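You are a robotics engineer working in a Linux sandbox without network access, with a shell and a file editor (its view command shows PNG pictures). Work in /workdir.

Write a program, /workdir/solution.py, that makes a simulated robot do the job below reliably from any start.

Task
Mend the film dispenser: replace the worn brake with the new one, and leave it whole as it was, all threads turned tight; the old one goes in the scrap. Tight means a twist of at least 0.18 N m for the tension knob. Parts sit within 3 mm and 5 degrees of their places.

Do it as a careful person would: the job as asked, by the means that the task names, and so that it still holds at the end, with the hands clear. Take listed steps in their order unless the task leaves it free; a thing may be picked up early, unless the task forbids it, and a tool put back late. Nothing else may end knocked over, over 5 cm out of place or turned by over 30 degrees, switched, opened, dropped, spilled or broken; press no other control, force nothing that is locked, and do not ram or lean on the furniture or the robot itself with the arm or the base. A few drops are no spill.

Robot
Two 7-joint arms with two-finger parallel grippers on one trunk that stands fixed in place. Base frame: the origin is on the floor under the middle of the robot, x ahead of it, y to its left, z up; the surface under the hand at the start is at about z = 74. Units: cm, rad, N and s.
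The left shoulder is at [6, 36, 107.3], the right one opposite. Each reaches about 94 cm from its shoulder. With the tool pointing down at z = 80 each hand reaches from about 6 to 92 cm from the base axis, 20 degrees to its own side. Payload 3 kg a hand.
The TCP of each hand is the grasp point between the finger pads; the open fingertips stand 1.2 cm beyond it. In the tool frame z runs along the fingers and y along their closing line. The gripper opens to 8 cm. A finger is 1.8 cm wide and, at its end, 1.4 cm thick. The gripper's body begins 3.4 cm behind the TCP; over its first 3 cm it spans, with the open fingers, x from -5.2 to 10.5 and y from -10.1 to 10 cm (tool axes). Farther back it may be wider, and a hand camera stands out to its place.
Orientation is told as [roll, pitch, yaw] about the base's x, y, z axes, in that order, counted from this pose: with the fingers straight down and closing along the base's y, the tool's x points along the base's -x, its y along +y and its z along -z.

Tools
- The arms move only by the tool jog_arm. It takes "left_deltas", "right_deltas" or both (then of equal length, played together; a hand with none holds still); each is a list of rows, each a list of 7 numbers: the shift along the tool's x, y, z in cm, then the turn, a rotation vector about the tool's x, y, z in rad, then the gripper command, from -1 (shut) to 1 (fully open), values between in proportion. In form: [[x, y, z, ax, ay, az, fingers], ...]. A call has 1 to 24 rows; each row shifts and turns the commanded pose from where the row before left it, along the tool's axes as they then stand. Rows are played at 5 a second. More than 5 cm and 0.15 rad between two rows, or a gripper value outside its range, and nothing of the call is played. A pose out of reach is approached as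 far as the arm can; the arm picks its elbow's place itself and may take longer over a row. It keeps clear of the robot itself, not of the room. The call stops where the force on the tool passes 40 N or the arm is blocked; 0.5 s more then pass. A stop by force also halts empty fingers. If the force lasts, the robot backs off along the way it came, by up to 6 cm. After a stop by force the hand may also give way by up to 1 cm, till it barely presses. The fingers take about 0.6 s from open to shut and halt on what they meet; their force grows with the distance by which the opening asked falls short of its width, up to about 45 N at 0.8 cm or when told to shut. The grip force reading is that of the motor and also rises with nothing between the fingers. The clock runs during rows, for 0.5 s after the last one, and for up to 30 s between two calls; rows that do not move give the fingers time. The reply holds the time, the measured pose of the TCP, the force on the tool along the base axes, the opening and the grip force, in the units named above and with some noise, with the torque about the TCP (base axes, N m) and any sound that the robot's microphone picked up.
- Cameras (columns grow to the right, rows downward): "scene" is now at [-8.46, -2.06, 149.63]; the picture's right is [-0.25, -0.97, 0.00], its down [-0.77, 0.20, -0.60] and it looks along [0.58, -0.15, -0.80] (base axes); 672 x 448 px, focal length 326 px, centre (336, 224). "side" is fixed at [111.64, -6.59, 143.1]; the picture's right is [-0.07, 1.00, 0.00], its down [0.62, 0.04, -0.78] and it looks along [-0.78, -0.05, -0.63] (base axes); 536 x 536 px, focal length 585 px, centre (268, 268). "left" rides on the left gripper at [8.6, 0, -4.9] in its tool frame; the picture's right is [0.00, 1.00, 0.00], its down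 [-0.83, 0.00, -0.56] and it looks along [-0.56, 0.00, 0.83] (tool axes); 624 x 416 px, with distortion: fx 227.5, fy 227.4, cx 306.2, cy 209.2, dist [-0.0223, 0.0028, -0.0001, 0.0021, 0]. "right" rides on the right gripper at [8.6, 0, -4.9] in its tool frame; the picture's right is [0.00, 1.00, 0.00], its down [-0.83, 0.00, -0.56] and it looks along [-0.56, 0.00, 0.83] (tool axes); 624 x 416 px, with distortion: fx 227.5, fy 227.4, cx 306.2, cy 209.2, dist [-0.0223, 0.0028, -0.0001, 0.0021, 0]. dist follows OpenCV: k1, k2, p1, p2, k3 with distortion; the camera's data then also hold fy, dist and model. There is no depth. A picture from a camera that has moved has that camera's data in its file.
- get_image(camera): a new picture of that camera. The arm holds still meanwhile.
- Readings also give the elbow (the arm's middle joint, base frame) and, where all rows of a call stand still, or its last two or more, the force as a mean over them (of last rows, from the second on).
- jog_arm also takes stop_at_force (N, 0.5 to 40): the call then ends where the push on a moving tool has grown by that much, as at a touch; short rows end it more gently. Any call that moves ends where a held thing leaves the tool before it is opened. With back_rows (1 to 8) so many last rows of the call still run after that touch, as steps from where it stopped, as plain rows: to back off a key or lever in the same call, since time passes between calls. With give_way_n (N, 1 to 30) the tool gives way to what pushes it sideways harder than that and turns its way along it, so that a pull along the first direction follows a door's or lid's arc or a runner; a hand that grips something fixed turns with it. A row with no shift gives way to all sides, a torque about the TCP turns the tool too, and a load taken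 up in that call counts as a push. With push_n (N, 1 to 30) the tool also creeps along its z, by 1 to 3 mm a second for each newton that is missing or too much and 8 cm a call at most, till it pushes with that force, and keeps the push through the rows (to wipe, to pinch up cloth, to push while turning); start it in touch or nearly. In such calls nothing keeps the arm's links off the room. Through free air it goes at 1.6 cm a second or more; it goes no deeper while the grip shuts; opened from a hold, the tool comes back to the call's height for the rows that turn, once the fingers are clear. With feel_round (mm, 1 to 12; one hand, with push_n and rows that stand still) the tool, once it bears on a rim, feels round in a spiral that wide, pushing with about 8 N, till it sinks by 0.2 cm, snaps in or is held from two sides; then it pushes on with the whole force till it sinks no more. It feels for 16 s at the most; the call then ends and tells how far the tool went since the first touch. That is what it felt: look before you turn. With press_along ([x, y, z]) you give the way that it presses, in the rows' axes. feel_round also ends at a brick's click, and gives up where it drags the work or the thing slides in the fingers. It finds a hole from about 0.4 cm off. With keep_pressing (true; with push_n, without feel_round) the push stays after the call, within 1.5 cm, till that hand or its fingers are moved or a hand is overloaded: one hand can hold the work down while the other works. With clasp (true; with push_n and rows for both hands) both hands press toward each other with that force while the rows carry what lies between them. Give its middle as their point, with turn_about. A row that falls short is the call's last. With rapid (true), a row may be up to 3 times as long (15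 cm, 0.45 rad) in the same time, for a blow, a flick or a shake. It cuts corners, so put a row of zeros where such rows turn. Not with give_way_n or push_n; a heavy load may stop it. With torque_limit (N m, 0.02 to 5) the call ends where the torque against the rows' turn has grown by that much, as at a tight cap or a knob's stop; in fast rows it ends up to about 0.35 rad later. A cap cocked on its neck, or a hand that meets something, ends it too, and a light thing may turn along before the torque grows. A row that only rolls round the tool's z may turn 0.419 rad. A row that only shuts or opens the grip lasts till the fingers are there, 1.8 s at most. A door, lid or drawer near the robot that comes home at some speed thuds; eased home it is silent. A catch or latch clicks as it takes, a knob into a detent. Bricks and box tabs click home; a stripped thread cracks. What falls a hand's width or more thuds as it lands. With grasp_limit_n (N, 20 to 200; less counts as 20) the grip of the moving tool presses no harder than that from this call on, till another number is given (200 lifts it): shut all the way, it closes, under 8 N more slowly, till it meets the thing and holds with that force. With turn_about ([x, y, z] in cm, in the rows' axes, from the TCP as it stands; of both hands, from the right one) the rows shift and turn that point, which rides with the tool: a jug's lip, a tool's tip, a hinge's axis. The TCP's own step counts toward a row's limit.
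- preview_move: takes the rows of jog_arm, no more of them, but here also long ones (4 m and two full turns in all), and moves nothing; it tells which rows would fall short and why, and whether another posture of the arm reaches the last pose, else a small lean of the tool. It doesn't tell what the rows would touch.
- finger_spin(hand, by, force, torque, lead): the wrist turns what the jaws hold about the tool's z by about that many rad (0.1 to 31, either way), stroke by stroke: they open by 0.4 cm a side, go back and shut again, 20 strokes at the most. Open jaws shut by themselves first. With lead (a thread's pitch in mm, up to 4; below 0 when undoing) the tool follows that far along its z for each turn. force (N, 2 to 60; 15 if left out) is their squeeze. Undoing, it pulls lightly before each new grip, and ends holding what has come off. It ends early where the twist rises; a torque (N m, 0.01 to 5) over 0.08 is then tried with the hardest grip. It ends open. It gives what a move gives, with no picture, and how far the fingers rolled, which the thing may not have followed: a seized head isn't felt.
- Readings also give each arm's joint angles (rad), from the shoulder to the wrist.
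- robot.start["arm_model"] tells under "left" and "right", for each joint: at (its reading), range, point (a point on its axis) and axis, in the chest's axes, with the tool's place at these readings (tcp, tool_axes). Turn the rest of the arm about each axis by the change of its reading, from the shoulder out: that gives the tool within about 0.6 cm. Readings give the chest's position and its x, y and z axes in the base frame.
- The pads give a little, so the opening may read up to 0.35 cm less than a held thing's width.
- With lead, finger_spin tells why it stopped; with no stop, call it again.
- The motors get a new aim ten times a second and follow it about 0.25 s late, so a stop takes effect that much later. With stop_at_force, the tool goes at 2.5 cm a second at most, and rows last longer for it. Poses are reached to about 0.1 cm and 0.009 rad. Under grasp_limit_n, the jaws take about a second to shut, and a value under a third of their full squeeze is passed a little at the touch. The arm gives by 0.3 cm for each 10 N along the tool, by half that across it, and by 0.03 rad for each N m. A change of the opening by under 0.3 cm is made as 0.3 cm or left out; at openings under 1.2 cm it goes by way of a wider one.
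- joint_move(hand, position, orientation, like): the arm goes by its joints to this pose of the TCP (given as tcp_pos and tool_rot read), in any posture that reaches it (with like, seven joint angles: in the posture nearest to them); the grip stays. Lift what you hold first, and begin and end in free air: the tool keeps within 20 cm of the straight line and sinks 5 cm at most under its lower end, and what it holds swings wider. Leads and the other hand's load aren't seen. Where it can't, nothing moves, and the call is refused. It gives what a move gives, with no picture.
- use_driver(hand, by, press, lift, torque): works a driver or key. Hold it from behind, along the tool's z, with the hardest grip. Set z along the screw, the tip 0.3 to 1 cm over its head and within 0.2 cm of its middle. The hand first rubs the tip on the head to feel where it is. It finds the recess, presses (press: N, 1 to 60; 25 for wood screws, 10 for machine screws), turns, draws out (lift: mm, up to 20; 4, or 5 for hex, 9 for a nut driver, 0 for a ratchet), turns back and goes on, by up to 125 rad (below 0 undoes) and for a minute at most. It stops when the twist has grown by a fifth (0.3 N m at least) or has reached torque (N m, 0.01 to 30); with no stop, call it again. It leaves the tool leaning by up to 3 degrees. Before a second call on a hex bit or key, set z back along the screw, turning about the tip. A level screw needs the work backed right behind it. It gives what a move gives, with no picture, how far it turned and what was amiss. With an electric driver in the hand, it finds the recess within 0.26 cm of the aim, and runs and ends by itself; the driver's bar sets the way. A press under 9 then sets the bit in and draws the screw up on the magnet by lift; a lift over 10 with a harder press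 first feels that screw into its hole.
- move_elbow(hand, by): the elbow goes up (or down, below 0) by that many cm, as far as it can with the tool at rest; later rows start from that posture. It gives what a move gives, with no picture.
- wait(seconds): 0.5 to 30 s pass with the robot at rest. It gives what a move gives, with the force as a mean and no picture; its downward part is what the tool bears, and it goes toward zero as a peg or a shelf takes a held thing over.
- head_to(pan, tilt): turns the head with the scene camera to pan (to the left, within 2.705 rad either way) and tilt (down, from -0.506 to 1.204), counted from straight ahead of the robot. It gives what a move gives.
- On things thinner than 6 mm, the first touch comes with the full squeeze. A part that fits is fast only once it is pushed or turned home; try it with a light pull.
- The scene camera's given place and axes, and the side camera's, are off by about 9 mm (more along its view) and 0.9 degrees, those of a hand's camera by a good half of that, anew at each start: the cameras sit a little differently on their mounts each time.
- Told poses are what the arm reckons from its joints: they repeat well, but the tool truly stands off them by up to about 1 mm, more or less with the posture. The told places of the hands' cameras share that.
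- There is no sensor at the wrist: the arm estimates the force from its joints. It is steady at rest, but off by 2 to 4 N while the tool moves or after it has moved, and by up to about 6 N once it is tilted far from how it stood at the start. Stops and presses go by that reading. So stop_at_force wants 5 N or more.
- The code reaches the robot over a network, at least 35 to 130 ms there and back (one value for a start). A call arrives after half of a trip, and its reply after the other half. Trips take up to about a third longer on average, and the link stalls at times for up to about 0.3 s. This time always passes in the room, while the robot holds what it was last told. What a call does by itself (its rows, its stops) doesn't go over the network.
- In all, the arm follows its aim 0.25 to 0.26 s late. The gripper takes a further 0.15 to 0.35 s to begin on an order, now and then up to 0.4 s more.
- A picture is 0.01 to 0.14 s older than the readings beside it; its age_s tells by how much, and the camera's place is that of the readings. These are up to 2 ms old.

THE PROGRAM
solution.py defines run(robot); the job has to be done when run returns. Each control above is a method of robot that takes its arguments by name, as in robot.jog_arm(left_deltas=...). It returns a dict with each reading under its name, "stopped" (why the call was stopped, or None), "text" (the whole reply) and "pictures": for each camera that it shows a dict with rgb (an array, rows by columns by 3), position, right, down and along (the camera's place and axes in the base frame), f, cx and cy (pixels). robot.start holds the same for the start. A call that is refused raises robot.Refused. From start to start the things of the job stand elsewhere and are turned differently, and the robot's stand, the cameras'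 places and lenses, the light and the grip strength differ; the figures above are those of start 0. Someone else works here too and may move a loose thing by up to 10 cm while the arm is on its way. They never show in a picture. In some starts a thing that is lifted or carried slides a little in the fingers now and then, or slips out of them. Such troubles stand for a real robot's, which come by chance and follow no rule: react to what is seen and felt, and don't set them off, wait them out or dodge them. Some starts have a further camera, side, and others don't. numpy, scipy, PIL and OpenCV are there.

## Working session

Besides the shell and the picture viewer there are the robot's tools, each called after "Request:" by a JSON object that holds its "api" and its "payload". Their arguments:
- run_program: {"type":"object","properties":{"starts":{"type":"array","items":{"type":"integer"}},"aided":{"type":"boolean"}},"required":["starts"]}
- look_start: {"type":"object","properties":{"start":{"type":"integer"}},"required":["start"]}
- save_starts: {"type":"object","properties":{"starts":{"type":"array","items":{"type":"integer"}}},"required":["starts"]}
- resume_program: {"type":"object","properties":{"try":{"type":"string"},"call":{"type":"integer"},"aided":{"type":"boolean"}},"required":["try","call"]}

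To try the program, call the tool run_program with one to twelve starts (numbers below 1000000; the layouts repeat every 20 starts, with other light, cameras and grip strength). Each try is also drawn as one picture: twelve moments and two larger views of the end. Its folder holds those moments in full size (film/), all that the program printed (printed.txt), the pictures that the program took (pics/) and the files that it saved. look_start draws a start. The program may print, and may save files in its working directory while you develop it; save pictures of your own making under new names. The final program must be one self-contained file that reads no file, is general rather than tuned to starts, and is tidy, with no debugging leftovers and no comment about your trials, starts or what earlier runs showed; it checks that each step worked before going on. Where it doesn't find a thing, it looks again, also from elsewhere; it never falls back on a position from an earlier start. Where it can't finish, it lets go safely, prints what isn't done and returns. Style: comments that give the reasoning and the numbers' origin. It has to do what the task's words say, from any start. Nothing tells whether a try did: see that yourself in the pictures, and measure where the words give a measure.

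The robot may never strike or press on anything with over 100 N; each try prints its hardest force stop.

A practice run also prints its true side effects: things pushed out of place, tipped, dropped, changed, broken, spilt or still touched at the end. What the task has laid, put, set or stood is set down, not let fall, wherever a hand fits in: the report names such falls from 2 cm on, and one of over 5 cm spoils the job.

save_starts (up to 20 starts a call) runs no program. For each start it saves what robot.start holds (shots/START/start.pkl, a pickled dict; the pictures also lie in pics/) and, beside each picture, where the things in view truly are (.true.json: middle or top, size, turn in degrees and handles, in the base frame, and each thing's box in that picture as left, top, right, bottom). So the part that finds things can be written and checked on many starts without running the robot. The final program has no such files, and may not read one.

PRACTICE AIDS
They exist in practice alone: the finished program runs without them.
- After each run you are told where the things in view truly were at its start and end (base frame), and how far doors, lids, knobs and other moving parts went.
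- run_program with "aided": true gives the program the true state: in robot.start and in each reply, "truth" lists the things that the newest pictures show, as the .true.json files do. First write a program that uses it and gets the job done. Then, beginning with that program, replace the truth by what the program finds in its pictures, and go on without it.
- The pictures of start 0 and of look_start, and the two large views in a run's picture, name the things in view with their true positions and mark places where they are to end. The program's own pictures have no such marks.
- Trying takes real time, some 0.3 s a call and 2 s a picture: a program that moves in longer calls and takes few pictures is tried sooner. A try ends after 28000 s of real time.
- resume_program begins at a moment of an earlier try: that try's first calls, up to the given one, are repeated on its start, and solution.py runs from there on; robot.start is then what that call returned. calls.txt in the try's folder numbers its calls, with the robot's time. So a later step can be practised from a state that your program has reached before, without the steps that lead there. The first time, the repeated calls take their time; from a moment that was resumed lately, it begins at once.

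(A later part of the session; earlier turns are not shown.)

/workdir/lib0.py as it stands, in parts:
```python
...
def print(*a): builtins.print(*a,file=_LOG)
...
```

```bash
cd /workdir; python3 summ.py 016 200
```

```text
== runs/016_start0 ['The dispenser is mended.', 'end 410.9 cpu 15']
   take tension knob  233.1 :: = measure_loose False 0.96/0 0.03/0 ERR tension knob 0.06 -0.09 0.01 tilt 0.0/0
   twists 0.06 0.25 0.22 0.38
== runs/016_start2 ['The dispenser is mended.', 'end 443.0 cpu 15']
   twists -0.10 0.26 0.08 0.19 0.22 0.16 0.50
== runs/016_start3 ['The dispenser is mended.', 'end 378.2 cpu 13']
   twists 0.45
== runs/016_start5 ['The dispenser is mended.', 'end 414.3 cpu 15']
   scrap worn brake 161.0 :: !! measure_loose Trouble('the scrap tray is not where it was')
   recover scrap tray worn brake 166.7 :: = inspect at 51.9 9.2 74.0 score 0.59 [0.59/0 0.53/0 0.28/0 0.23/0 0.21/0 0.20/0] ERR scrap tray -0.14 -0.34 -0.02 tilt 0.0/0
   take new brake  190.8 :: 124 jog_ 199.4 47.66 -12.07 76.95 w 6.04 0  the right forearm leant on something, up to 4 N
   take new brake  190.8 :: 125 jog_ 201.1 47.69 -12.07 77.06 w 3.5 44  the right forearm leant on something, up to 10 N
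   take new brake  190.8 :: 126 jog_ 203.7 47.64 -12.11 80.00 w 3.5 43 rel -1.0 -0.1 1.2 t0 the right forearm leant on something, up to 7 N
   twists 0.29 0.45
== runs/016_start7 ['The dispenser is mended.', 'end 907.7 cpu 60']
   take new brake  183.4 :: 111 jog_ 191.9 58.14 -16.11 79.59 w 6.1 0  the right forearm leant on something, up to 30 N stopped in row 8 (right hand): the arm was blocked (forearm on something outside); the commanded pose is now
   take new brake  183.4 :: 112 jog_ 193.0 58.32 -15.99 79.47 w 6.1 0  the right forearm leant on something, up to 32 N stopped in row 3 (right hand): the arm was blocked (forearm on something outside); the commanded pose is now
   take new brake  183.4 :: !! take Trouble('the hand met something on its way to the new brake')
   back_off   193.0 :: 113 jog_ 194.1 58.32 -16.00 79.47 w 7.99 0  the right forearm leant on something, up to 5 N
   screw_on tension knob 307.5 :: 200 jog_ 316.1 43.20 -2.55 90.71 w 5.78 0  heard: thud
   screw_on tension knob 307.5 :: SLIDE [0.2, -0.1, 0.6] > [-2.6, -5.3, 15.9]  205 jog_ 328.6 43.21 -2.53 92.27 | 0.00 -0.
   screw_on tension knob 307.5 :: !! seat Trouble('the tension knob does not go onto the rod')
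   park tension knob 329.3 :: SLIDE [-2.6, -5.4, 15.8] > [-16.7, -12.1, 4.0]  208 jog_ 331.9 56.35 -9.45 80.38 | 0.00 -0.
   park tension knob 329.3 :: SLIDE [-16.7, -12.1, 4.0] > [-16.6, -12.1, -1.1]  209 jog_ 335.9 56.29 -9.48 75.26 | 0.00 -0.
   recover tension knob  338.5 :: = inspect at 56.8 -9.5 74.0 score 0.00 [0.00/179 0.00/0 0.00/90 0.00/90 0.00/90 0.00/90] ERR tension knob 15.14 -10.76 -1.20 tilt 179.7/171
   recover tension knob  338.5 :: = inspect at 39.0 2.2 75.2 score 0.62 [0.68/168 0.68/10 0.19/94 0.18/95 0.15/89 0.14/87] ERR tension knob 0.06 -0.19 0.00 tilt 168.5/171
   take tension knob  364.6 :: = travel cost 3.43 (min 3.43) pitch -0.60 twist -1.48
   take tension knob  364.6 :: = measure_loose False 0.32/168 0.19/168 ERR tension knob 10.10 8.43 0.00 tilt 168.5/171
   take tension knob  364.6 :: = travel cost 5.70 (min 5.70) pitch -0.60 twist 2.44
   take tension knob  364.6 :: !! measure_loose Trouble('the tension knob is not where it was')
   recover tension knob  379.2 :: = inspect at 49.2 10.2 74.0 score 0.08 [0.27/168 0.26/168 0.18/168 0.09/172 0.08/88 0.08/89] ERR tension knob 11.99 7.87 -0.60 tilt 172.8/171
   recover tension knob  379.2 :: = inspect at 24.4 25.5 76.2 score 0.04 [0.04/95 0.03/100 0.03/84 0.03/87 0.02/2 0.01/178] ERR tension knob -15.66 21.26 -0.00 tilt 95.1/171
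   recover tension knob  379.2 :: = inspect at 37.9 1.0 75.2 score 0.42 [0.70/11 0.58/86 0.51/99 0.49/82 0.40/106 0.40/174] ERR tension knob 0.16 -0.30 -0.76 tilt 11.5/171
   take tension knob  416.6 :: !! measure_loose Trouble('the tension knob is not where it was')
   recover tension knob  427.7 :: = inspect at 39.3 1.5 74.0 score 0.62 [0.69/11 0.68/168 0.23/11 0.22/90 0.19/85 0.17/86] ERR tension knob 0.04 -0.21 -0.01 tilt 168.6/171
   take tension knob  435.1 :: = travel cost 3.48 (min 3.42) pitch 1.00 twist 1.66
   recover tension knob  459.7 :: = inspect at 56.8 -9.5 74.0 score 0.84 [0.85/87 0.54/89 0.53/88 0.47/106 0.44/16 0.31/173] ERR tension knob 0.03 -0.12 0.00 tilt 87.8/90
   take tension knob  466.3 :: = travel cost 0.96 (min 0.96) pitch 0.30 twist 1.99
   take tension knob  466.3 :: 323 jog_ 477.6 55.54 -9.80 76.80 w 6.91 0  the right forearm leant on something, up to 42 N hardest press of base, trunk or arm so far: 40 N stopped in row 13 (right hand): the arm was blocked (forear
   take tension knob  466.3 :: 324 jog_ 479.5 54.81 -9.65 77.67 w 6.91 0  the right forearm leant on something, up to 45 N hardest press of base, trunk or arm so far: 44 N stopped in row 3 (right hand): the arm was blocked (forearm
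   take tension knob  466.3 :: !! take Trouble('the hand met something on its way to the tension knob')
   take tension knob  483.2 :: 331 jog_ 488.6 55.47 -10.17 77.69 w 6.91 0  the right forearm leant on something, up to 18 N hardest press of base, trunk or arm so far: 44 N stopped in row 9 (right hand): the arm was blocked; the co
   take tension knob  483.2 :: 332 jog_ 489.7 55.53 -10.02 77.62 w 6.91 0  the right forearm leant on something, up to 39 N hardest press of base, trunk or arm so far: 44 N stopped in row 3 (right hand): the arm was blocked (forear
   take tension knob  483.2 :: !! take Trouble('the hand met something on its way to the tension knob')
   take tension knob  493.1 :: 340 jog_ 500.0 54.71 -9.86 78.33 w 6.91 0  the right forearm leant on something, up to 44 N hardest press of base, trunk or arm so far: 44 N stopped in row 11 (right hand): the arm was blocked (forear
   take tension knob  493.1 :: 341 jog_ 503.0 54.05 -9.56 77.49 w 6.91 0  the right forearm leant on something, up to 41 N hardest press of base, trunk or arm so far: 44 N stopped in row 7 (right hand): the arm was blocked (forearm
   take tension knob  493.1 :: !! take Trouble('the arm did not reach its pose (out of reach)')
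   take tension knob  509.9 :: = measure_loose False 0.34/87 0.00/87 ERR tension knob -0.06 -0.30 0.00 tilt 87.8/90
   recover tension knob  531.6 :: = inspect at 56.8 -9.5 74.0 score 0.93 [0.94/1 0.88/175 0.61/115 0.51/79 0.48/93 0.44/100] ERR tension knob 0.07 -0.15 0.01 tilt 1.0/0
   seat tension knob 548.8 :: !! seat Trouble('the tension knob does not go onto the rod')
   recover tension knob  604.7 :: = inspect at 56.8 -9.5 74.0 score 0.94 [0.95/1 0.89/178 0.70/116 0.52/65 0.50/98 0.44/95] ERR tension knob 0.01 -0.12 0.03 tilt 1.7/0
   seat tension knob 621.7 :: !! seat Trouble('the tension knob does not go onto the rod')
   recover tension knob  674.9 :: = inspect at 56.8 -9.5 74.0 score 0.93 [0.94/0 0.89/179 0.70/118 0.51/65 0.47/95 0.46/97] ERR tension knob 0.04 -0.10 0.00 tilt 0.7/0
   seat tension knob 691.8 :: = measure_held False foot 0.78 0.06 1.19 axis -0.17 -0.00 -0.98 ERR tension knob 0.50 0.10 0.59 tilt 9.7/1
   seat tension knob 691.8 :: !! seat Trouble('the tension knob does not go onto the rod')
   recover tension knob  733.2 :: = inspect at 56.8 -9.5 74.0 score 0.94 [0.95/2 0.90/178 0.66/112 0.52/82 0.47/67 0.44/96] ERR tension knob 0.01 -0.13 0.02 tilt 2.0/0
   twists 0.30
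== runs/016_start8 ['Not done: the new brake is not on the rod; the film roll is not on the rod; the top hub is not on the rod; the tension knob is not on the rod; the knob has not been tightened.', 'end 223.5 cpu 12']
   scrap worn brake 166.8 :: = travel cost 1.71 (min 1.58) pitch 0.80 twist 2.57
   scrap worn brake 166.8 :: = travel cost 1.98 (min 1.98) pitch 0.80 twist 2.57
   take new brake  180.0 :: 107 jog_ 183.6 75.96 -14.06 87.51 w 7.97 0  stopped in row 13 (right hand): the force on the tool passed its limit at 40 N (the readings are from after the stop); the commanded pose is now the measure
   take new brake  180.0 :: !! travel Trouble('the arm did not reach its pose (stopped in row 13 (right hand): the force on the tool passed its limit at 40 N (the readings are from after the stop); the commanded pose is now the 
   take new brake  186.9 :: 111 jog_ 188.3 76.26 -13.88 87.00 w 7.97 0  stopped in row 3 (right hand): the force on the tool passed its limit at 46 N (the readings are from after the stop); the commanded pose is now the measured
   take new brake  186.9 :: !! travel Trouble('the arm did not reach its pose (stopped in row 3 (right hand): the force on the tool passed its limit at 46 N (the readings are from after the stop); the commanded pose is now the m
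   take new brake  191.6 :: 115 jog_ 192.9 76.04 -14.41 87.00 w 7.97 0  stopped in row 3 (right hand): the force on the tool passed its limit at 40 N (the readings are from after the stop); the commanded pose is now the measured
   take new brake  191.6 :: !! travel Trouble('the arm did not reach its pose (stopped in row 3 (right hand): the force on the tool passed its limit at 40 N (the readings are from after the stop); the commanded pose is now the m
   back_off   192.9 :: !! back_off Trouble('the hand does not come free')
   back_off   196.4 :: !! back_off Trouble('the hand does not come free')
   back_off   199.9 :: !! back_off Trouble('the hand does not come free')
   back_off   203.4 :: !! back_off Trouble('the hand does not come free')
   back_off   206.9 :: !! back_off Trouble('the hand does not come free')
   back_off   210.4 :: !! back_off Trouble('the arm did not reach its pose (out of reach)')
   take new brake  214.3 :: 130 jog_ 216.4 76.13 -14.35 86.29 w 7.97 0  stopped in row 7 (right hand): the force on the tool passed its limit at 40 N (the readings are from after the stop); the commanded pose is now the measured
   take new brake  214.3 :: !! travel Trouble('the arm did not reach its pose (stopped in row 7 (right hand): the force on the tool passed its limit at 40 N (the readings are from after the stop); the commanded pose is now the m
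   take new brake  219.8 :: 134 jog_ 221.0 75.99 -14.01 87.75 w 7.97 0  stopped in row 3 (right hand): the force on the tool passed its limit at 40 N (the readings are from after the stop); the commanded pose is now the measured
   take new brake  219.8 :: !! travel Trouble('the arm did not reach its pose (stopped in row 3 (right hand): the force on the tool passed its limit at 40 N (the readings are from after the stop); the commanded pose is now the m
   twists
```

```bash
cd /workdir; grep -n -E '^ +(10[4-9]|11[0-9]) |^> take new|= travel' runs/016_start7/log.txt | sed -n 8,45p | cut -c1-230; echo; sed -n '/^> take new brake  180/,/^> take new brake  186/p' runs/016_start8/log.txt | cut -c1-200; ls runs/016_start8/film | head -30
```

```text
113:  104 jog_ 183.4 48.02 12.49 86.38 | -0.01 0.80 -1.28 F 2 -1 -1 Tz -0.17 w 7.99 0 
114:  105 pic 15 scrap
116:> take new brake  183.4
117:  107 jog_ 187.6 58.14 -16.27 83.02 | 0.00 1.13 1.62 F 2 0 -2 Tz -0.04 w 7.99 0 
118:= travel cost 0.12 (min 0.12) pitch 1.13 twist 1.25
119:  108 pic 16 approach
121:  109 jog_ 189.0 57.88 -16.21 81.96 | 0.01 1.12 1.62 F 3 -0 -4 Tz 0.15 w 6.1 0 
122:  110 jog_ 189.8 57.94 -16.24 82.02 | 0.01 1.13 1.62 F 2 0 -4 Tz 0.15 w 6.1 0 
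123:  111 jog_ 191.9 58.14 -16.11 79.59 | -0.01 1.13 1.60 F 3 0 -2 Tz 0.06 w 6.1 0  the right forearm leant on something, up to 30 N stopped in row 8 (right hand): the arm was blocked (forearm on something outside); the commanded 
124:  112 jog_ 193.0 58.32 -15.99 79.47 | -0.03 1.12 1.59 F 1 1 -3 Tz 0.03 w 6.1 0  the right forearm leant on something, up to 32 N stopped in row 3 (right hand): the arm was blocked (forearm on something outside); the commanded 
127:  113 jog_ 194.1 58.32 -16.00 79.47 | -0.03 1.12 1.59 F 1 1 -3 Tz 0.02 w 7.99 0  the right forearm leant on something, up to 5 N
128:  114 jog_ 196.5 58.32 -16.01 82.45 | -0.03 1.12 1.59 F 3 0 -2 Tz -0.26 w 7.99 0 
129:> take new brake  196.5
130:  116 jog_ 197.6 58.32 -16.01 82.97 | -0.03 1.12 1.46 F 1 -2 -2 Tz 0.18 w 7.99 0 
131:= travel cost 0.01 (min 0.01) pitch 1.13 twist 1.12
132:  117 pic 17 approach
134:  118 jog_ 199.1 58.12 -16.26 82.09 | 0.01 1.13 1.49 F 3 -0 -2 Tz -0.08 w 6.1 0 
135:  119 jog_ 199.8 58.11 -16.23 81.99 | 0.01 1.14 1.49 F 2 -1 -1 Tz 0.1 w 6.1 0 
141:= travel cost 0.00 (min 0.00) pitch 1.14 twist -0.82
152:= travel cost 0.00 (min 0.00) pitch -0.00 twist -0.96
161:= travel cost 0.00 (min 0.00) pitch -0.00 twist -0.83
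173:= travel cost 0.00 (min 0.00) pitch -0.00 twist -1.09
184:= travel cost -0.81 (min -0.81) pitch 0.00 twist 2.70
194:= travel cost -0.81 (min -0.81) pitch 0.00 twist 2.70
203:= travel cost -0.80 (min -0.80) pitch 0.00 twist 2.70
213:= travel cost -0.80 (min -0.80) pitch 0.00 twist 2.70
222:= travel cost -0.80 (min -0.80) pitch 0.00 twist 2.70
231:= travel cost -0.80 (min -0.80) pitch 0.00 twist 2.70
251:= travel cost 0.01 (min 0.00) pitch 0.00 twist 2.70
257:= travel cost 2.27 (min 2.27) pitch 0.00 twist 2.71
260:= travel cost 1.83 (min 1.83) pitch 0.00 twist 0.99
263:= travel cost 1.80 (min 1.80) pitch -0.00 twist -1.08
267:= travel cost 2.14 (min 2.14) pitch -0.00 twist -0.80
270:= travel cost 2.08 (min 2.08) pitch 0.00 twist 2.52
273:= travel cost 1.89 (min 1.89) pitch 0.00 twist 2.76
276:= travel cost 1.99 (min 1.99) pitch 0.00 twist 1.01
279:= travel cost 1.82 (min 1.82) pitch -0.00 twist -1.10
284:= travel cost 3.43 (min 3.43) pitch -0.60 twist -1.48

> take new brake  180.0
  107 jog_ 183.6 75.96 -14.06 87.51 | -0.01 1.13 2.61 F -2 1 2 Tz 0.12 w 7.97 0  stopped in row 13 (right hand): the force on the tool passed its limit at 40 N (the readings are from after the stop); 
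!! travel Trouble('the arm did not reach its pose (stopped in row 13 (right hand): the force on the tool passed its limit at 40 N (the readings are from after the stop); the commanded pose is now the 
> back_off   183.6
  108 jog_ 184.4 75.99 -14.09 87.58 | -0.00 1.13 2.61 F -2 0 3 Tz 0.05 w 7.97 0 
  109 jog_ 186.9 75.95 -14.06 90.58 | -0.00 1.13 2.61 F -2 1 -1 Tz -0.03 w 7.97 0 
> take new brake  186.9
00_0s.png
01_15s.png
02_32s.png
03_52s.png
04_71s.png
05_86s.png
06_105s.png
07_119s.png
08_143s.png
09_176s.png
10_197s.png
11_224s.png
```

View /workdir/runs/016_start8/film.png

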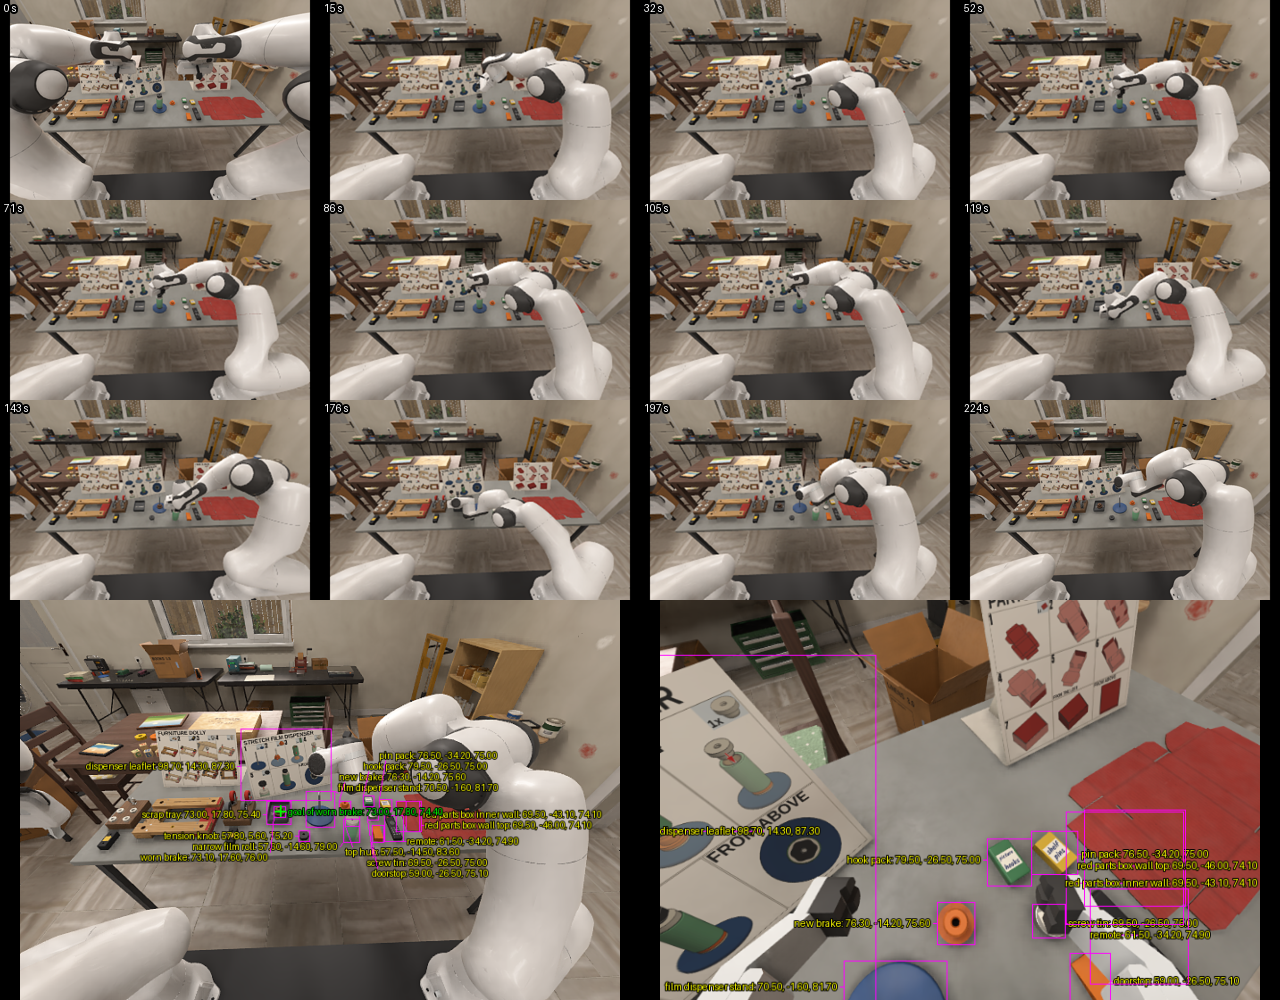

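```bash
cd /workdir; python3 -c "
from PIL import Image
print(Image.open('runs/016_start8/film/10_197s.png').size)"; python3 mont.py v/a.png 2 3 runs/016_start8/film/10_197s.png@230,130,450,300 runs/016_start8/film/11_224s.png@230,130,450,300; sed -n '/^> take new brake  186/,$p' runs/016_start8/log.txt | cut -c1-130 | head -40; grep -n "joint" runs/016_start8/calls.txt | head -3; head -c 600 runs/016_start8/calls.txt
```

```text
(640, 400)
> take new brake  186.9
  111 jog_ 188.3 76.26 -13.88 87.00 | -0.08 1.10 2.54 F -4 -2 4 Tz 0.42 w 7.97 0  stopped in row 3 (right hand): the force on the 
!! travel Trouble('the arm did not reach its pose (stopped in row 3 (right hand): the force on the tool passed its limit at 46 N (
> back_off   188.3
  112 jog_ 189.1 76.30 -13.94 87.12 | -0.07 1.11 2.55 F -2 -1 2 Tz 0.17 w 7.97 0 
  113 jog_ 191.6 76.23 -13.95 90.19 | -0.07 1.11 2.55 F -0 0 1 Tz -0.09 w 7.97 0 
> take new brake  191.6
  115 jog_ 192.9 76.04 -14.41 87.00 | -0.07 1.09 2.56 F -2 -2 -1 Tz 0.13 w 7.97 0  stopped in row 3 (right hand): the force on the
!! travel Trouble('the arm did not reach its pose (stopped in row 3 (right hand): the force on the tool passed its limit at 40 N (
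> back_off   192.9
  116 jog_ 193.7 76.07 -14.15 87.60 | -0.00 1.14 2.60 F -3 0 2 Tz 0.11 w 7.97 0 
  117 jog_ 196.4 76.04 -13.97 91.25 | -0.00 1.14 2.60 F -2 -0 -0 Tz 0.02 w 7.97 0 
!! back_off Trouble('the hand does not come free')
> back_off   196.4
  118 jog_ 197.2 76.04 -13.95 91.23 | -0.00 1.14 2.60 F -2 -0 -0 Tz 0.03 w 7.97 0 
  119 jog_ 199.9 75.93 -13.80 94.94 | -0.00 1.14 2.60 F -3 -1 2 Tz 0.2 w 7.97 0 
!! back_off Trouble('the hand does not come free')
> back_off   199.9
  120 jog_ 200.7 75.93 -13.82 94.90 | -0.00 1.14 2.60 F -3 -1 2 Tz 0.19 w 7.97 0 
  121 jog_ 203.4 75.90 -13.66 98.61 | -0.00 1.14 2.60 F -2 -1 1 Tz 0.2 w 7.97 0 
!! back_off Trouble('the hand does not come free')
> back_off   203.4
  122 jog_ 204.2 75.89 -13.67 98.58 | -0.00 1.14 2.60 F -2 -1 1 Tz 0.18 w 7.97 0 
  123 jog_ 206.9 75.88 -13.52 102.28 | -0.00 1.14 2.60 F -2 -0 2 Tz 0.08 w 7.97 0 
!! back_off Trouble('the hand does not come free')
> back_off   206.9
  124 jog_ 207.7 75.88 -13.53 102.26 | -0.00 1.14 2.60 F -2 -0 2 Tz 0.07 w 7.97 0 
  125 jog_ 210.4 75.84 -13.33 105.96 | 0.00 1.14 2.60 F -2 -0 2 Tz 0.1 w 7.97 0 
!! back_off Trouble('the hand does not come free')
> back_off   210.4
  126 jog_ 211.2 75.84 -13.34 105.96 | -0.00 1.14 2.60 F -2 -0 2 Tz 0.13 w 7.97 0 
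!! back_off Trouble('the arm did not reach its pose (out of reach)')
> back_off   211.2
  127 jog_ 211.9 75.84 -13.33 105.96 | -0.00 1.14 2.60 F -2 -0 2 Tz 0.11 w 7.97 0 
  128 jog_ 214.3 75.83 -13.33 108.93 | -0.00 1.14 2.60 F -2 -1 1 Tz 0.26 w 7.97 0 
> take new brake  214.3
  130 jog_ 216.4 76.13 -14.35 86.29 | -0.14 1.07 2.51 F -1 -0 2 Tz 0.06 w 7.97 0  stopped in row 7 (right hand): the force on the 
!! travel Trouble('the arm did not reach its pose (stopped in row 7 (right hand): the force on the tool passed its limit at 40 N (
> back_off   216.4
  131 jog_ 217.2 76.06 -14.22 86.49 | -0.14 1.08 2.50 F -3 1 3 Tz 0.07 w 7.97 0 
1 3.7 s jog_arm
2 3.8 s get_image
3 4.0 s preview_move
4 5.9 s jog_arm
5 6.0 s get_image
6 6.0 s preview_move
7 8.2 s jog_arm
8 8.2 s get_image
9 8.3 s preview_move
10 9.5 s jog_arm
11 9.5 s get_image
12 9.6 s preview_move
13 11.2 s jog_arm
14 11.2 s get_image
15 11.3 s preview_move
16 13.5 s jog_arm
17 13.5 s get_image
18 13.6 s preview_move
19 15.1 s jog_arm
20 15.2 s get_image
21 15.3 s preview_move
22 17.1 s jog_arm
23 17.2 s get_image
24 26.2 s preview_move
25 27.1 s jog_arm
26 27.2 s get_image
27 28.6 s jog_arm
28 29.3 s jog_arm
29 32.5 s jog_arm
30 34.4 s jog_arm
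31 35.1 s jog_arm
32 35
```

View /workdir/v/a.png

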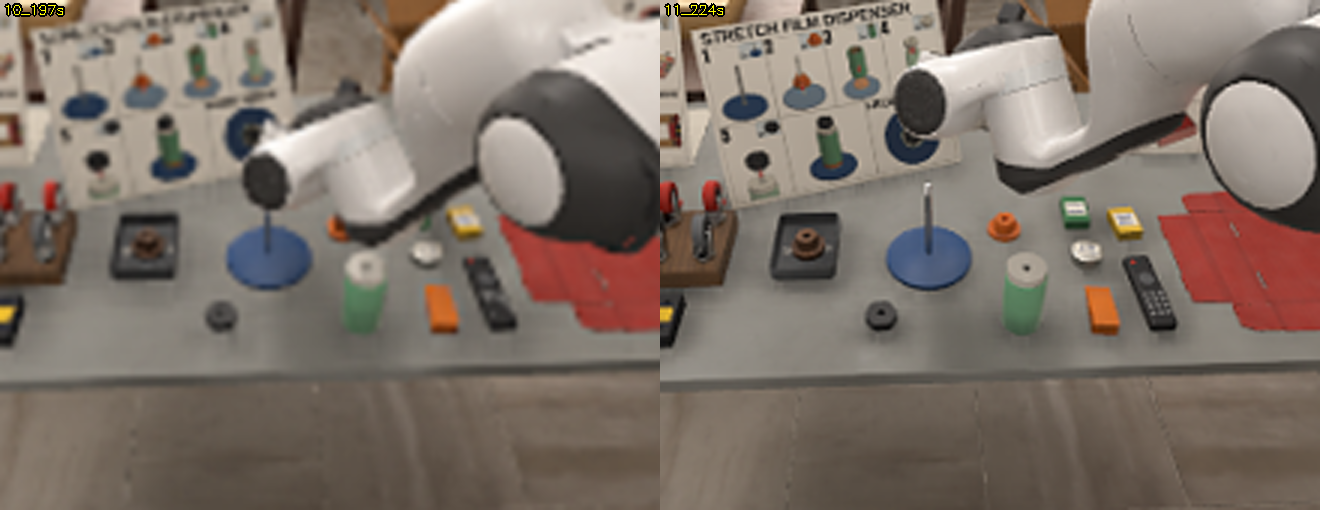

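```bash
cd /workdir; sed -n 176,250p runs/016_start7/log.txt | cut -c1-150; cat kin_t.py | head -60
```

```text
  150 jog_ 254.5 32.87 6.24 80.81 | -0.00 0.00 -0.08 F 0 -1 -1 Tz -0.05 w 6.91 0 
  151 jog_ 255.3 32.75 6.33 80.82 | -0.00 0.00 -0.09 F -0 -2 -2 Tz -0.01 w 6.91 0 
  152 jog_ 256.0 32.87 6.34 80.81 | -0.00 0.00 -0.09 F 0 -2 -2 Tz -0.09 w 6.91 0 
  153 jog_ 259.2 32.88 6.34 75.80 | -0.00 0.00 -0.09 F 0 -0 -1 Tz -0.06 w 6.91 0 
  154 jog_ 261.1 32.89 6.35 75.81 | -0.00 0.00 -0.08 F 0 -0 -1 Tz -0.04 w 4.39 24 
  155 jog_ 263.7 32.90 6.33 78.77 | -0.00 0.00 -0.09 F -0 -0 -2 Tz -0.07 w 4.39 24 rel 0.1 -0.0 0.6 t1
> seat tension knob 263.7
  157 jog_ 269.0 43.73 -2.77 93.05 | -0.00 0.01 -2.87 F 2 0 -1 Tz -0.07 w 4.39 24 rel 0.1 -0.0 0.6 t1
= travel cost -0.81 (min -0.81) pitch 0.00 twist 2.70
  158 pic 22 seat
= measure_held True foot 0.23 0.02 1.37 axis 0.00 -0.00 -1.00 ERR tension knob 0.16 -0.02 0.29 tilt 0.3/1
= measure_stand True 0.95/0 0.00/0 ERR stand 0.03 -0.16 -0.01 tilt 0.0/0
  159 jog_ 270.1 43.50 -2.70 92.02 | 0.00 -0.00 -2.85 F 0 -2 -2 Tz 0.16 w 4.39 24 rel 0.0 -0.1 0.6 t0
  160 jog_ 270.9 43.52 -2.68 91.89 | -0.01 0.00 -2.85 F -0 -2 -2 Tz 0.1 w 4.39 24 rel 0.1 -0.0 0.6 t1
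  161 jog_ 272.9 43.59 -2.60 90.89 | -0.01 0.01 -2.85 F 0 -0 0 Tz -0.04 w 4.39 24 rel 0.1 -0.1 0.6 t1 STOP-F
  162 jog_ 274.0 43.60 -2.64 90.90 | -0.01 0.00 -2.85 F 1 1 -1 Tz -0.11 w 4.39 25 rel 0.1 -0.0 0.6 t1 STOP-F
  163 jog_ 275.8 43.52 -2.74 92.28 | -0.01 0.00 -2.85 F 1 -1 -1 Tz -0.19 w 4.39 24 rel 0.1 -0.0 0.6 t1
  165 jog_ 277.1 43.51 -2.76 92.77 | -0.01 0.00 -2.85 F -0 -1 -2 Tz -0.15 w 4.39 24 rel 0.1 -0.0 0.6 t1
= travel cost -0.81 (min -0.81) pitch 0.00 twist 2.70
  166 pic 23 seat
= measure_held True foot 0.42 0.04 1.39 axis 0.00 -0.00 -1.00 ERR tension knob 0.32 0.03 0.48 tilt 0.2/1
= measure_stand True 0.95/0 0.00/0 ERR stand 0.04 -0.15 -0.01 tilt 0.0/0
  167 jog_ 278.1 43.31 -2.66 91.92 | 0.00 0.00 -2.85 F 0 -2 -2 Tz -0.06 w 4.39 24 rel 0.1 -0.0 0.6 t1
  168 jog_ 279.6 43.30 -2.71 91.12 | 0.00 0.00 -2.85 F -0 -1 -1 Tz 0.13 w 4.39 24 rel 0.1 -0.1 0.6 t1 STOP-F
  169 jog_ 280.7 43.31 -2.71 91.12 | 0.00 0.00 -2.85 F 1 -1 -1 Tz 0.1 w 4.39 24 rel 0.1 0.0 0.6 t1 STOP-F
  170 jog_ 282.5 43.31 -2.73 92.36 | 0.00 0.00 -2.85 F 1 -1 -3 Tz -0.09 w 4.39 24 rel 0.1 -0.0 0.7 t1
  172 jog_ 283.4 43.31 -2.72 92.80 | 0.00 0.00 -2.85 F 0 -1 -2 Tz -0.07 w 4.39 24 rel 0.1 0.0 0.6 t1
= travel cost -0.80 (min -0.80) pitch 0.00 twist 2.70
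  173 pic 24 seat
= measure_held True foot 0.53 0.05 1.22 axis 0.00 -0.00 -1.00 ERR tension knob 0.44 0.09 0.58 tilt 0.3/1
= measure_stand True 0.98/0 0.00/0 ERR stand 0.03 -0.15 -0.01 tilt 0.0/0
  174 jog_ 284.6 43.03 -2.72 91.73 | 0.00 -0.01 -2.86 F -0 -2 -2 Tz -0.17 w 4.39 24 rel 0.1 0.0 0.6 t1
  175 jog_ 285.4 43.03 -2.86 91.71 | 0.00 -0.00 -2.85 F 0 -2 -1 Tz -0.22 w 4.39 24 rel 0.1 -0.0 0.6 t1
  176 jog_ 286.9 43.05 -2.85 91.13 | 0.00 -0.00 -2.85 F 2 -1 0 Tz 0.03 w 4.39 24 rel 0.1 -0.0 0.6 t1 STOP-F
  177 jog_ 288.0 43.05 -2.84 91.13 | 0.00 -0.00 -2.85 F 1 -1 -1 Tz -0.03 w 4.39 24 rel 0.1 -0.0 0.6 t1 STOP-F
  178 jog_ 289.8 43.01 -2.83 92.30 | 0.00 0.00 -2.85 F 2 -1 -0 Tz -0.1 w 4.39 24 rel 0.1 -0.0 0.6 t1
  180 jog_ 290.9 43.20 -2.82 92.54 | 0.00 -0.00 -2.85 F 2 -2 -2 Tz 0.03 w 4.39 24 rel 0.1 0.0 0.6 t1
= travel cost -0.80 (min -0.80) pitch 0.00 twist 2.70
  181 pic 25 seat
= measure_held True foot 0.61 0.07 1.18 axis 0.00 -0.00 -1.00 ERR tension knob 0.50 0.09 0.66 tilt 0.2/1
= measure_stand True 0.97/0 0.00/0 ERR stand 0.06 -0.15 -0.01 tilt 0.0/0
  182 jog_ 291.9 43.33 -2.67 91.73 | 0.00 0.00 -2.85 F -0 -0 0 Tz -0.06 w 4.39 24 rel 0.1 -0.0 0.6 t1
  183 jog_ 293.8 43.43 -2.64 90.88 | 0.00 0.01 -2.85 F 2 1 -2 Tz -0.09 w 4.39 24 rel 0.3 -0.1 0.6 t5 STOP-F
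  184 jog_ 294.9 43.43 -2.62 90.86 | -0.00 0.01 -2.85 F 0 -2 -0 Tz -0.07 w 4.39 24 rel 0.3 -0.0 0.7 t5 STOP-F
  185 jog_ 296.7 43.32 -2.67 92.36 | -0.00 0.01 -2.85 F 1 -1 -2 Tz -0.02 w 4.39 24 rel 0.3 -0.1 0.7 t5
  187 jog_ 297.8 43.16 -2.71 92.54 | -0.00 0.01 -2.85 F 2 0 -2 Tz 0.08 w 4.39 24 rel 0.3 -0.0 0.6 t5
= travel cost -0.80 (min -0.80) pitch 0.00 twist 2.70
  188 pic 26 seat
= measure_held True foot 0.49 0.07 1.38 axis 0.00 -0.00 -1.00 ERR tension knob 0.25 -0.04 0.47 tilt 0.2/5
= measure_stand True 0.97/0 0.00/0 ERR stand 0.03 -0.14 -0.01 tilt 0.0/0
  189 jog_ 298.8 43.28 -2.94 91.89 | -0.00 0.01 -2.86 F 0 -1 -1 Tz 0.06 w 4.39 24 rel 0.2 -0.1 0.6 t5
  190 jog_ 300.4 43.31 -2.94 91.13 | -0.00 0.01 -2.86 F 0 -0 -2 Tz -0.05 w 4.39 24 rel 0.2 -0.1 0.6 t4 STOP-F
  191 jog_ 301.5 43.30 -2.94 91.13 | -0.00 0.01 -2.86 F 0 -1 -0 Tz -0.02 w 4.39 24 rel 0.2 -0.1 0.6 t4 STOP-F
  192 jog_ 303.3 43.29 -2.95 92.32 | -0.00 0.01 -2.86 F 1 -1 -1 Tz 0.09 w 4.39 24 rel 0.2 -0.1 0.6 t4
  194 jog_ 304.4 43.27 -2.73 92.70 | -0.00 0.01 -2.86 F 1 0 -2 Tz 0.01 w 4.39 24 rel 0.3 -0.1 0.6 t4
= travel cost -0.80 (min -0.80) pitch 0.00 twist 2.70
  195 pic 27 seat
= measure_held True foot 0.42 0.08 1.40 axis 0.00 -0.00 -1.00 ERR tension knob 0.19 -0.09 0.40 tilt 0.2/4
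= measure_stand True 0.97/0 0.00/0 ERR stand 0.04 -0.15 -0.01 tilt 0.0/0
  196 jog_ 305.4 43.23 -2.47 91.96 | 0.01 -0.01 -2.85 F 2 -2 -0 Tz 0.01 w 4.39 24 rel 0.3 0.0 0.7 t4
  197 jog_ 307.5 43.31 -2.51 90.97 | 0.01 -0.01 -2.85 F -0 -0 -1 Tz -0.02 w 4.39 24 rel 0.2 -0.1 0.6 t4 STOP-F
> screw_on tension knob 307.5
  198 jog_ 308.3 43.27 -2.53 90.98 | 0.01 -0.00 -2.85 F 2 -1 2 Tz 0.02 w 4.39 24 
  199 jog_ 311.5 43.19 -2.27 91.15 | 0.00 -0.01 -0.97 F -1 4 7 Tz -0.1 w 4.39 24 
  200 jog_ 316.1 43.20 -2.55 90.71 | 0.00 -0.01 -2.25 F -1 1 -2 Tz 0.14 w 5.78 0  heard: thud
  201 jog_ 320.1 43.22 -2.53 90.64 | -0.01 -0.00 -0.98 F 1 -2 -1 Tz -0.02 w 0.0 19 
  202 jog_ 324.1 43.22 -2.49 90.59 | 0.00 -0.01 -2.25 F -0 -2 -2 Tz 0.01 w 5.78 0 
  203 jog_ 326.0 43.25 -2.52 90.61 | 0.00 -0.01 -2.85 F 1 -1 -1 Tz -0.07 w 0.0 19 
  204 jog_ 326.8 43.25 -2.53 90.91 | 0.00 -0.01 -2.85 F 0 -1 -1 Tz -0.07 w 0.0 18 
  205 jog_ 328.6 43.21 -2.53 92.27 | 0.00 -0.01 -2.85 F 1 -2 -1 Tz 0.03 w 0.0 19 rel -2.6 -5.3 15.9 t171
!! seat Trouble('the tension knob does not go onto the rod')
> back_off  tension knob 328.6
  206 jog_ 329.3 43.20 -2.53 92.25 | 0.00 -0.01 -2.85 F 1 -2 -1 Tz 0.03 w 0.0 19 rel -2.6 -5.4 15.8 t171
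> park tension knob 329.3
  208 jog_ 331.9 56.35 -9.45 80.38 | 0.00 -0.01 -3.09 F -1 0 -2 Tz -0.14 w 0.0 19 rel -16.7 -12.1 4.0 t171
import numpy as np,pickle,time
from scipy.spatial.transform import Rotation as Rot
import cv2
d=pickle.load(open('shots/0/start.pkl','rb'))
R0=np.diag([-1.,1,-1])
def rot(a): return Rot.from_euler('xyz',a).as_matrix()@R0
class Chain:
    def __init__(s,d,h):
        m=d['arm_model'][h]; c=np.array(d['chest position'])
        s.q0=np.array(m['at']); s.lo,s.hi=np.array(m['range']).T; s.pt=np.array(m['point'])+c; s.ax=np.array(m['axis']); s.tcp=np.array(m['tcp'])+c; s.R=np.array(m['tool_axes']).T
    def fk(s,q):
        R=np.eye(3);t=np.zeros(3);P=[];A=[]
        for i in range(7):
            P.append(R@s.pt[i]+t);A.append(R@s.ax[i])
            Q=cv2.Rodrigues(s.ax[i]*(q[i]-s.q0[i]))[0]
            t=t+R@(s.pt[i]-Q@s.pt[i]);R=R@Q
        return R@s.tcp+t,R@s.R,np.array(P),np.array(A)
    def ik(s,p,R,q,n=40):
        for i in range(n):
            t,Q,P,A=s.fk(q)
            e=np.r_[(p-t)/30,cv2.Rodrigues(R@Q.T)[0].ravel()]
            J=np.vstack([np.cross(A,t-P).T/30,A.T])
            Ji=J.T@np.linalg.inv(J@J.T+1e-4*np.eye(6))
            g=np.maximum(0,.7-(q-s.lo))-np.maximum(0,.7-(s.hi-q))
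            g[2]-=.02*q[2]
            dq=Ji@e+(g-Ji@J@g)*.5*(i<n-3)
            q=np.clip(q+dq*min(1,.3/max(abs(dq).max(),1e-9)),s.lo,s.hi)
        return q,np.linalg.norm(e)
if __name__=='__main__':
  for h in('right','left'):
    c=Chain(d,h); print(h,'heading  ',*[f'{a:5d}' for a in range(-180,181,30)])
    for xy in[(33,-26),(34,-34),(35,0),(44,-11),(40,-18),(56,-1),(56,-20),(70,-1),(76,-14),(48,13),(73,18),(37,2)]:
        out=[]
        for a in range(-180,181,30):
            best=-1
            for yaw in np.radians([a+180,a-180,a-540,a+540]):
                az=np.arctan2(xy[1]-c.pt[0,1],xy[0]-6)
                j7=(az-yaw)*(1 if h=='right' else -1)
                if not -4.8<j7<3.2: continue
                q=c.q0; m=9
                y0=az-np.clip(j7,-3,1.5)*(1 if h=='right' else -1)
                for f in np.linspace(0,1,5): q,e=c.ik(np.array([*xy,94]),rot([0,0,y0*f]),q,8)
                for f in np.linspace(0,1,5): q,e=c.ik(np.array([*xy,94]),rot([0,1.1*f,y0+(yaw-y0)*f]),q,10)
                for z in (94,86,77):
                    q,e=c.ik(np.array([*xy,z]),rot([0,1.1,yaw]),q,20); m=min(m,min((q-c.lo).min(),(c.hi-q).min()) if e<.01 else -1)
                best=max(best,m)
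            out.append(best)
        print(f'{str(xy):15s}',*[f'{m:5.2f}' if m>=0 else '    -' for m in out])
```

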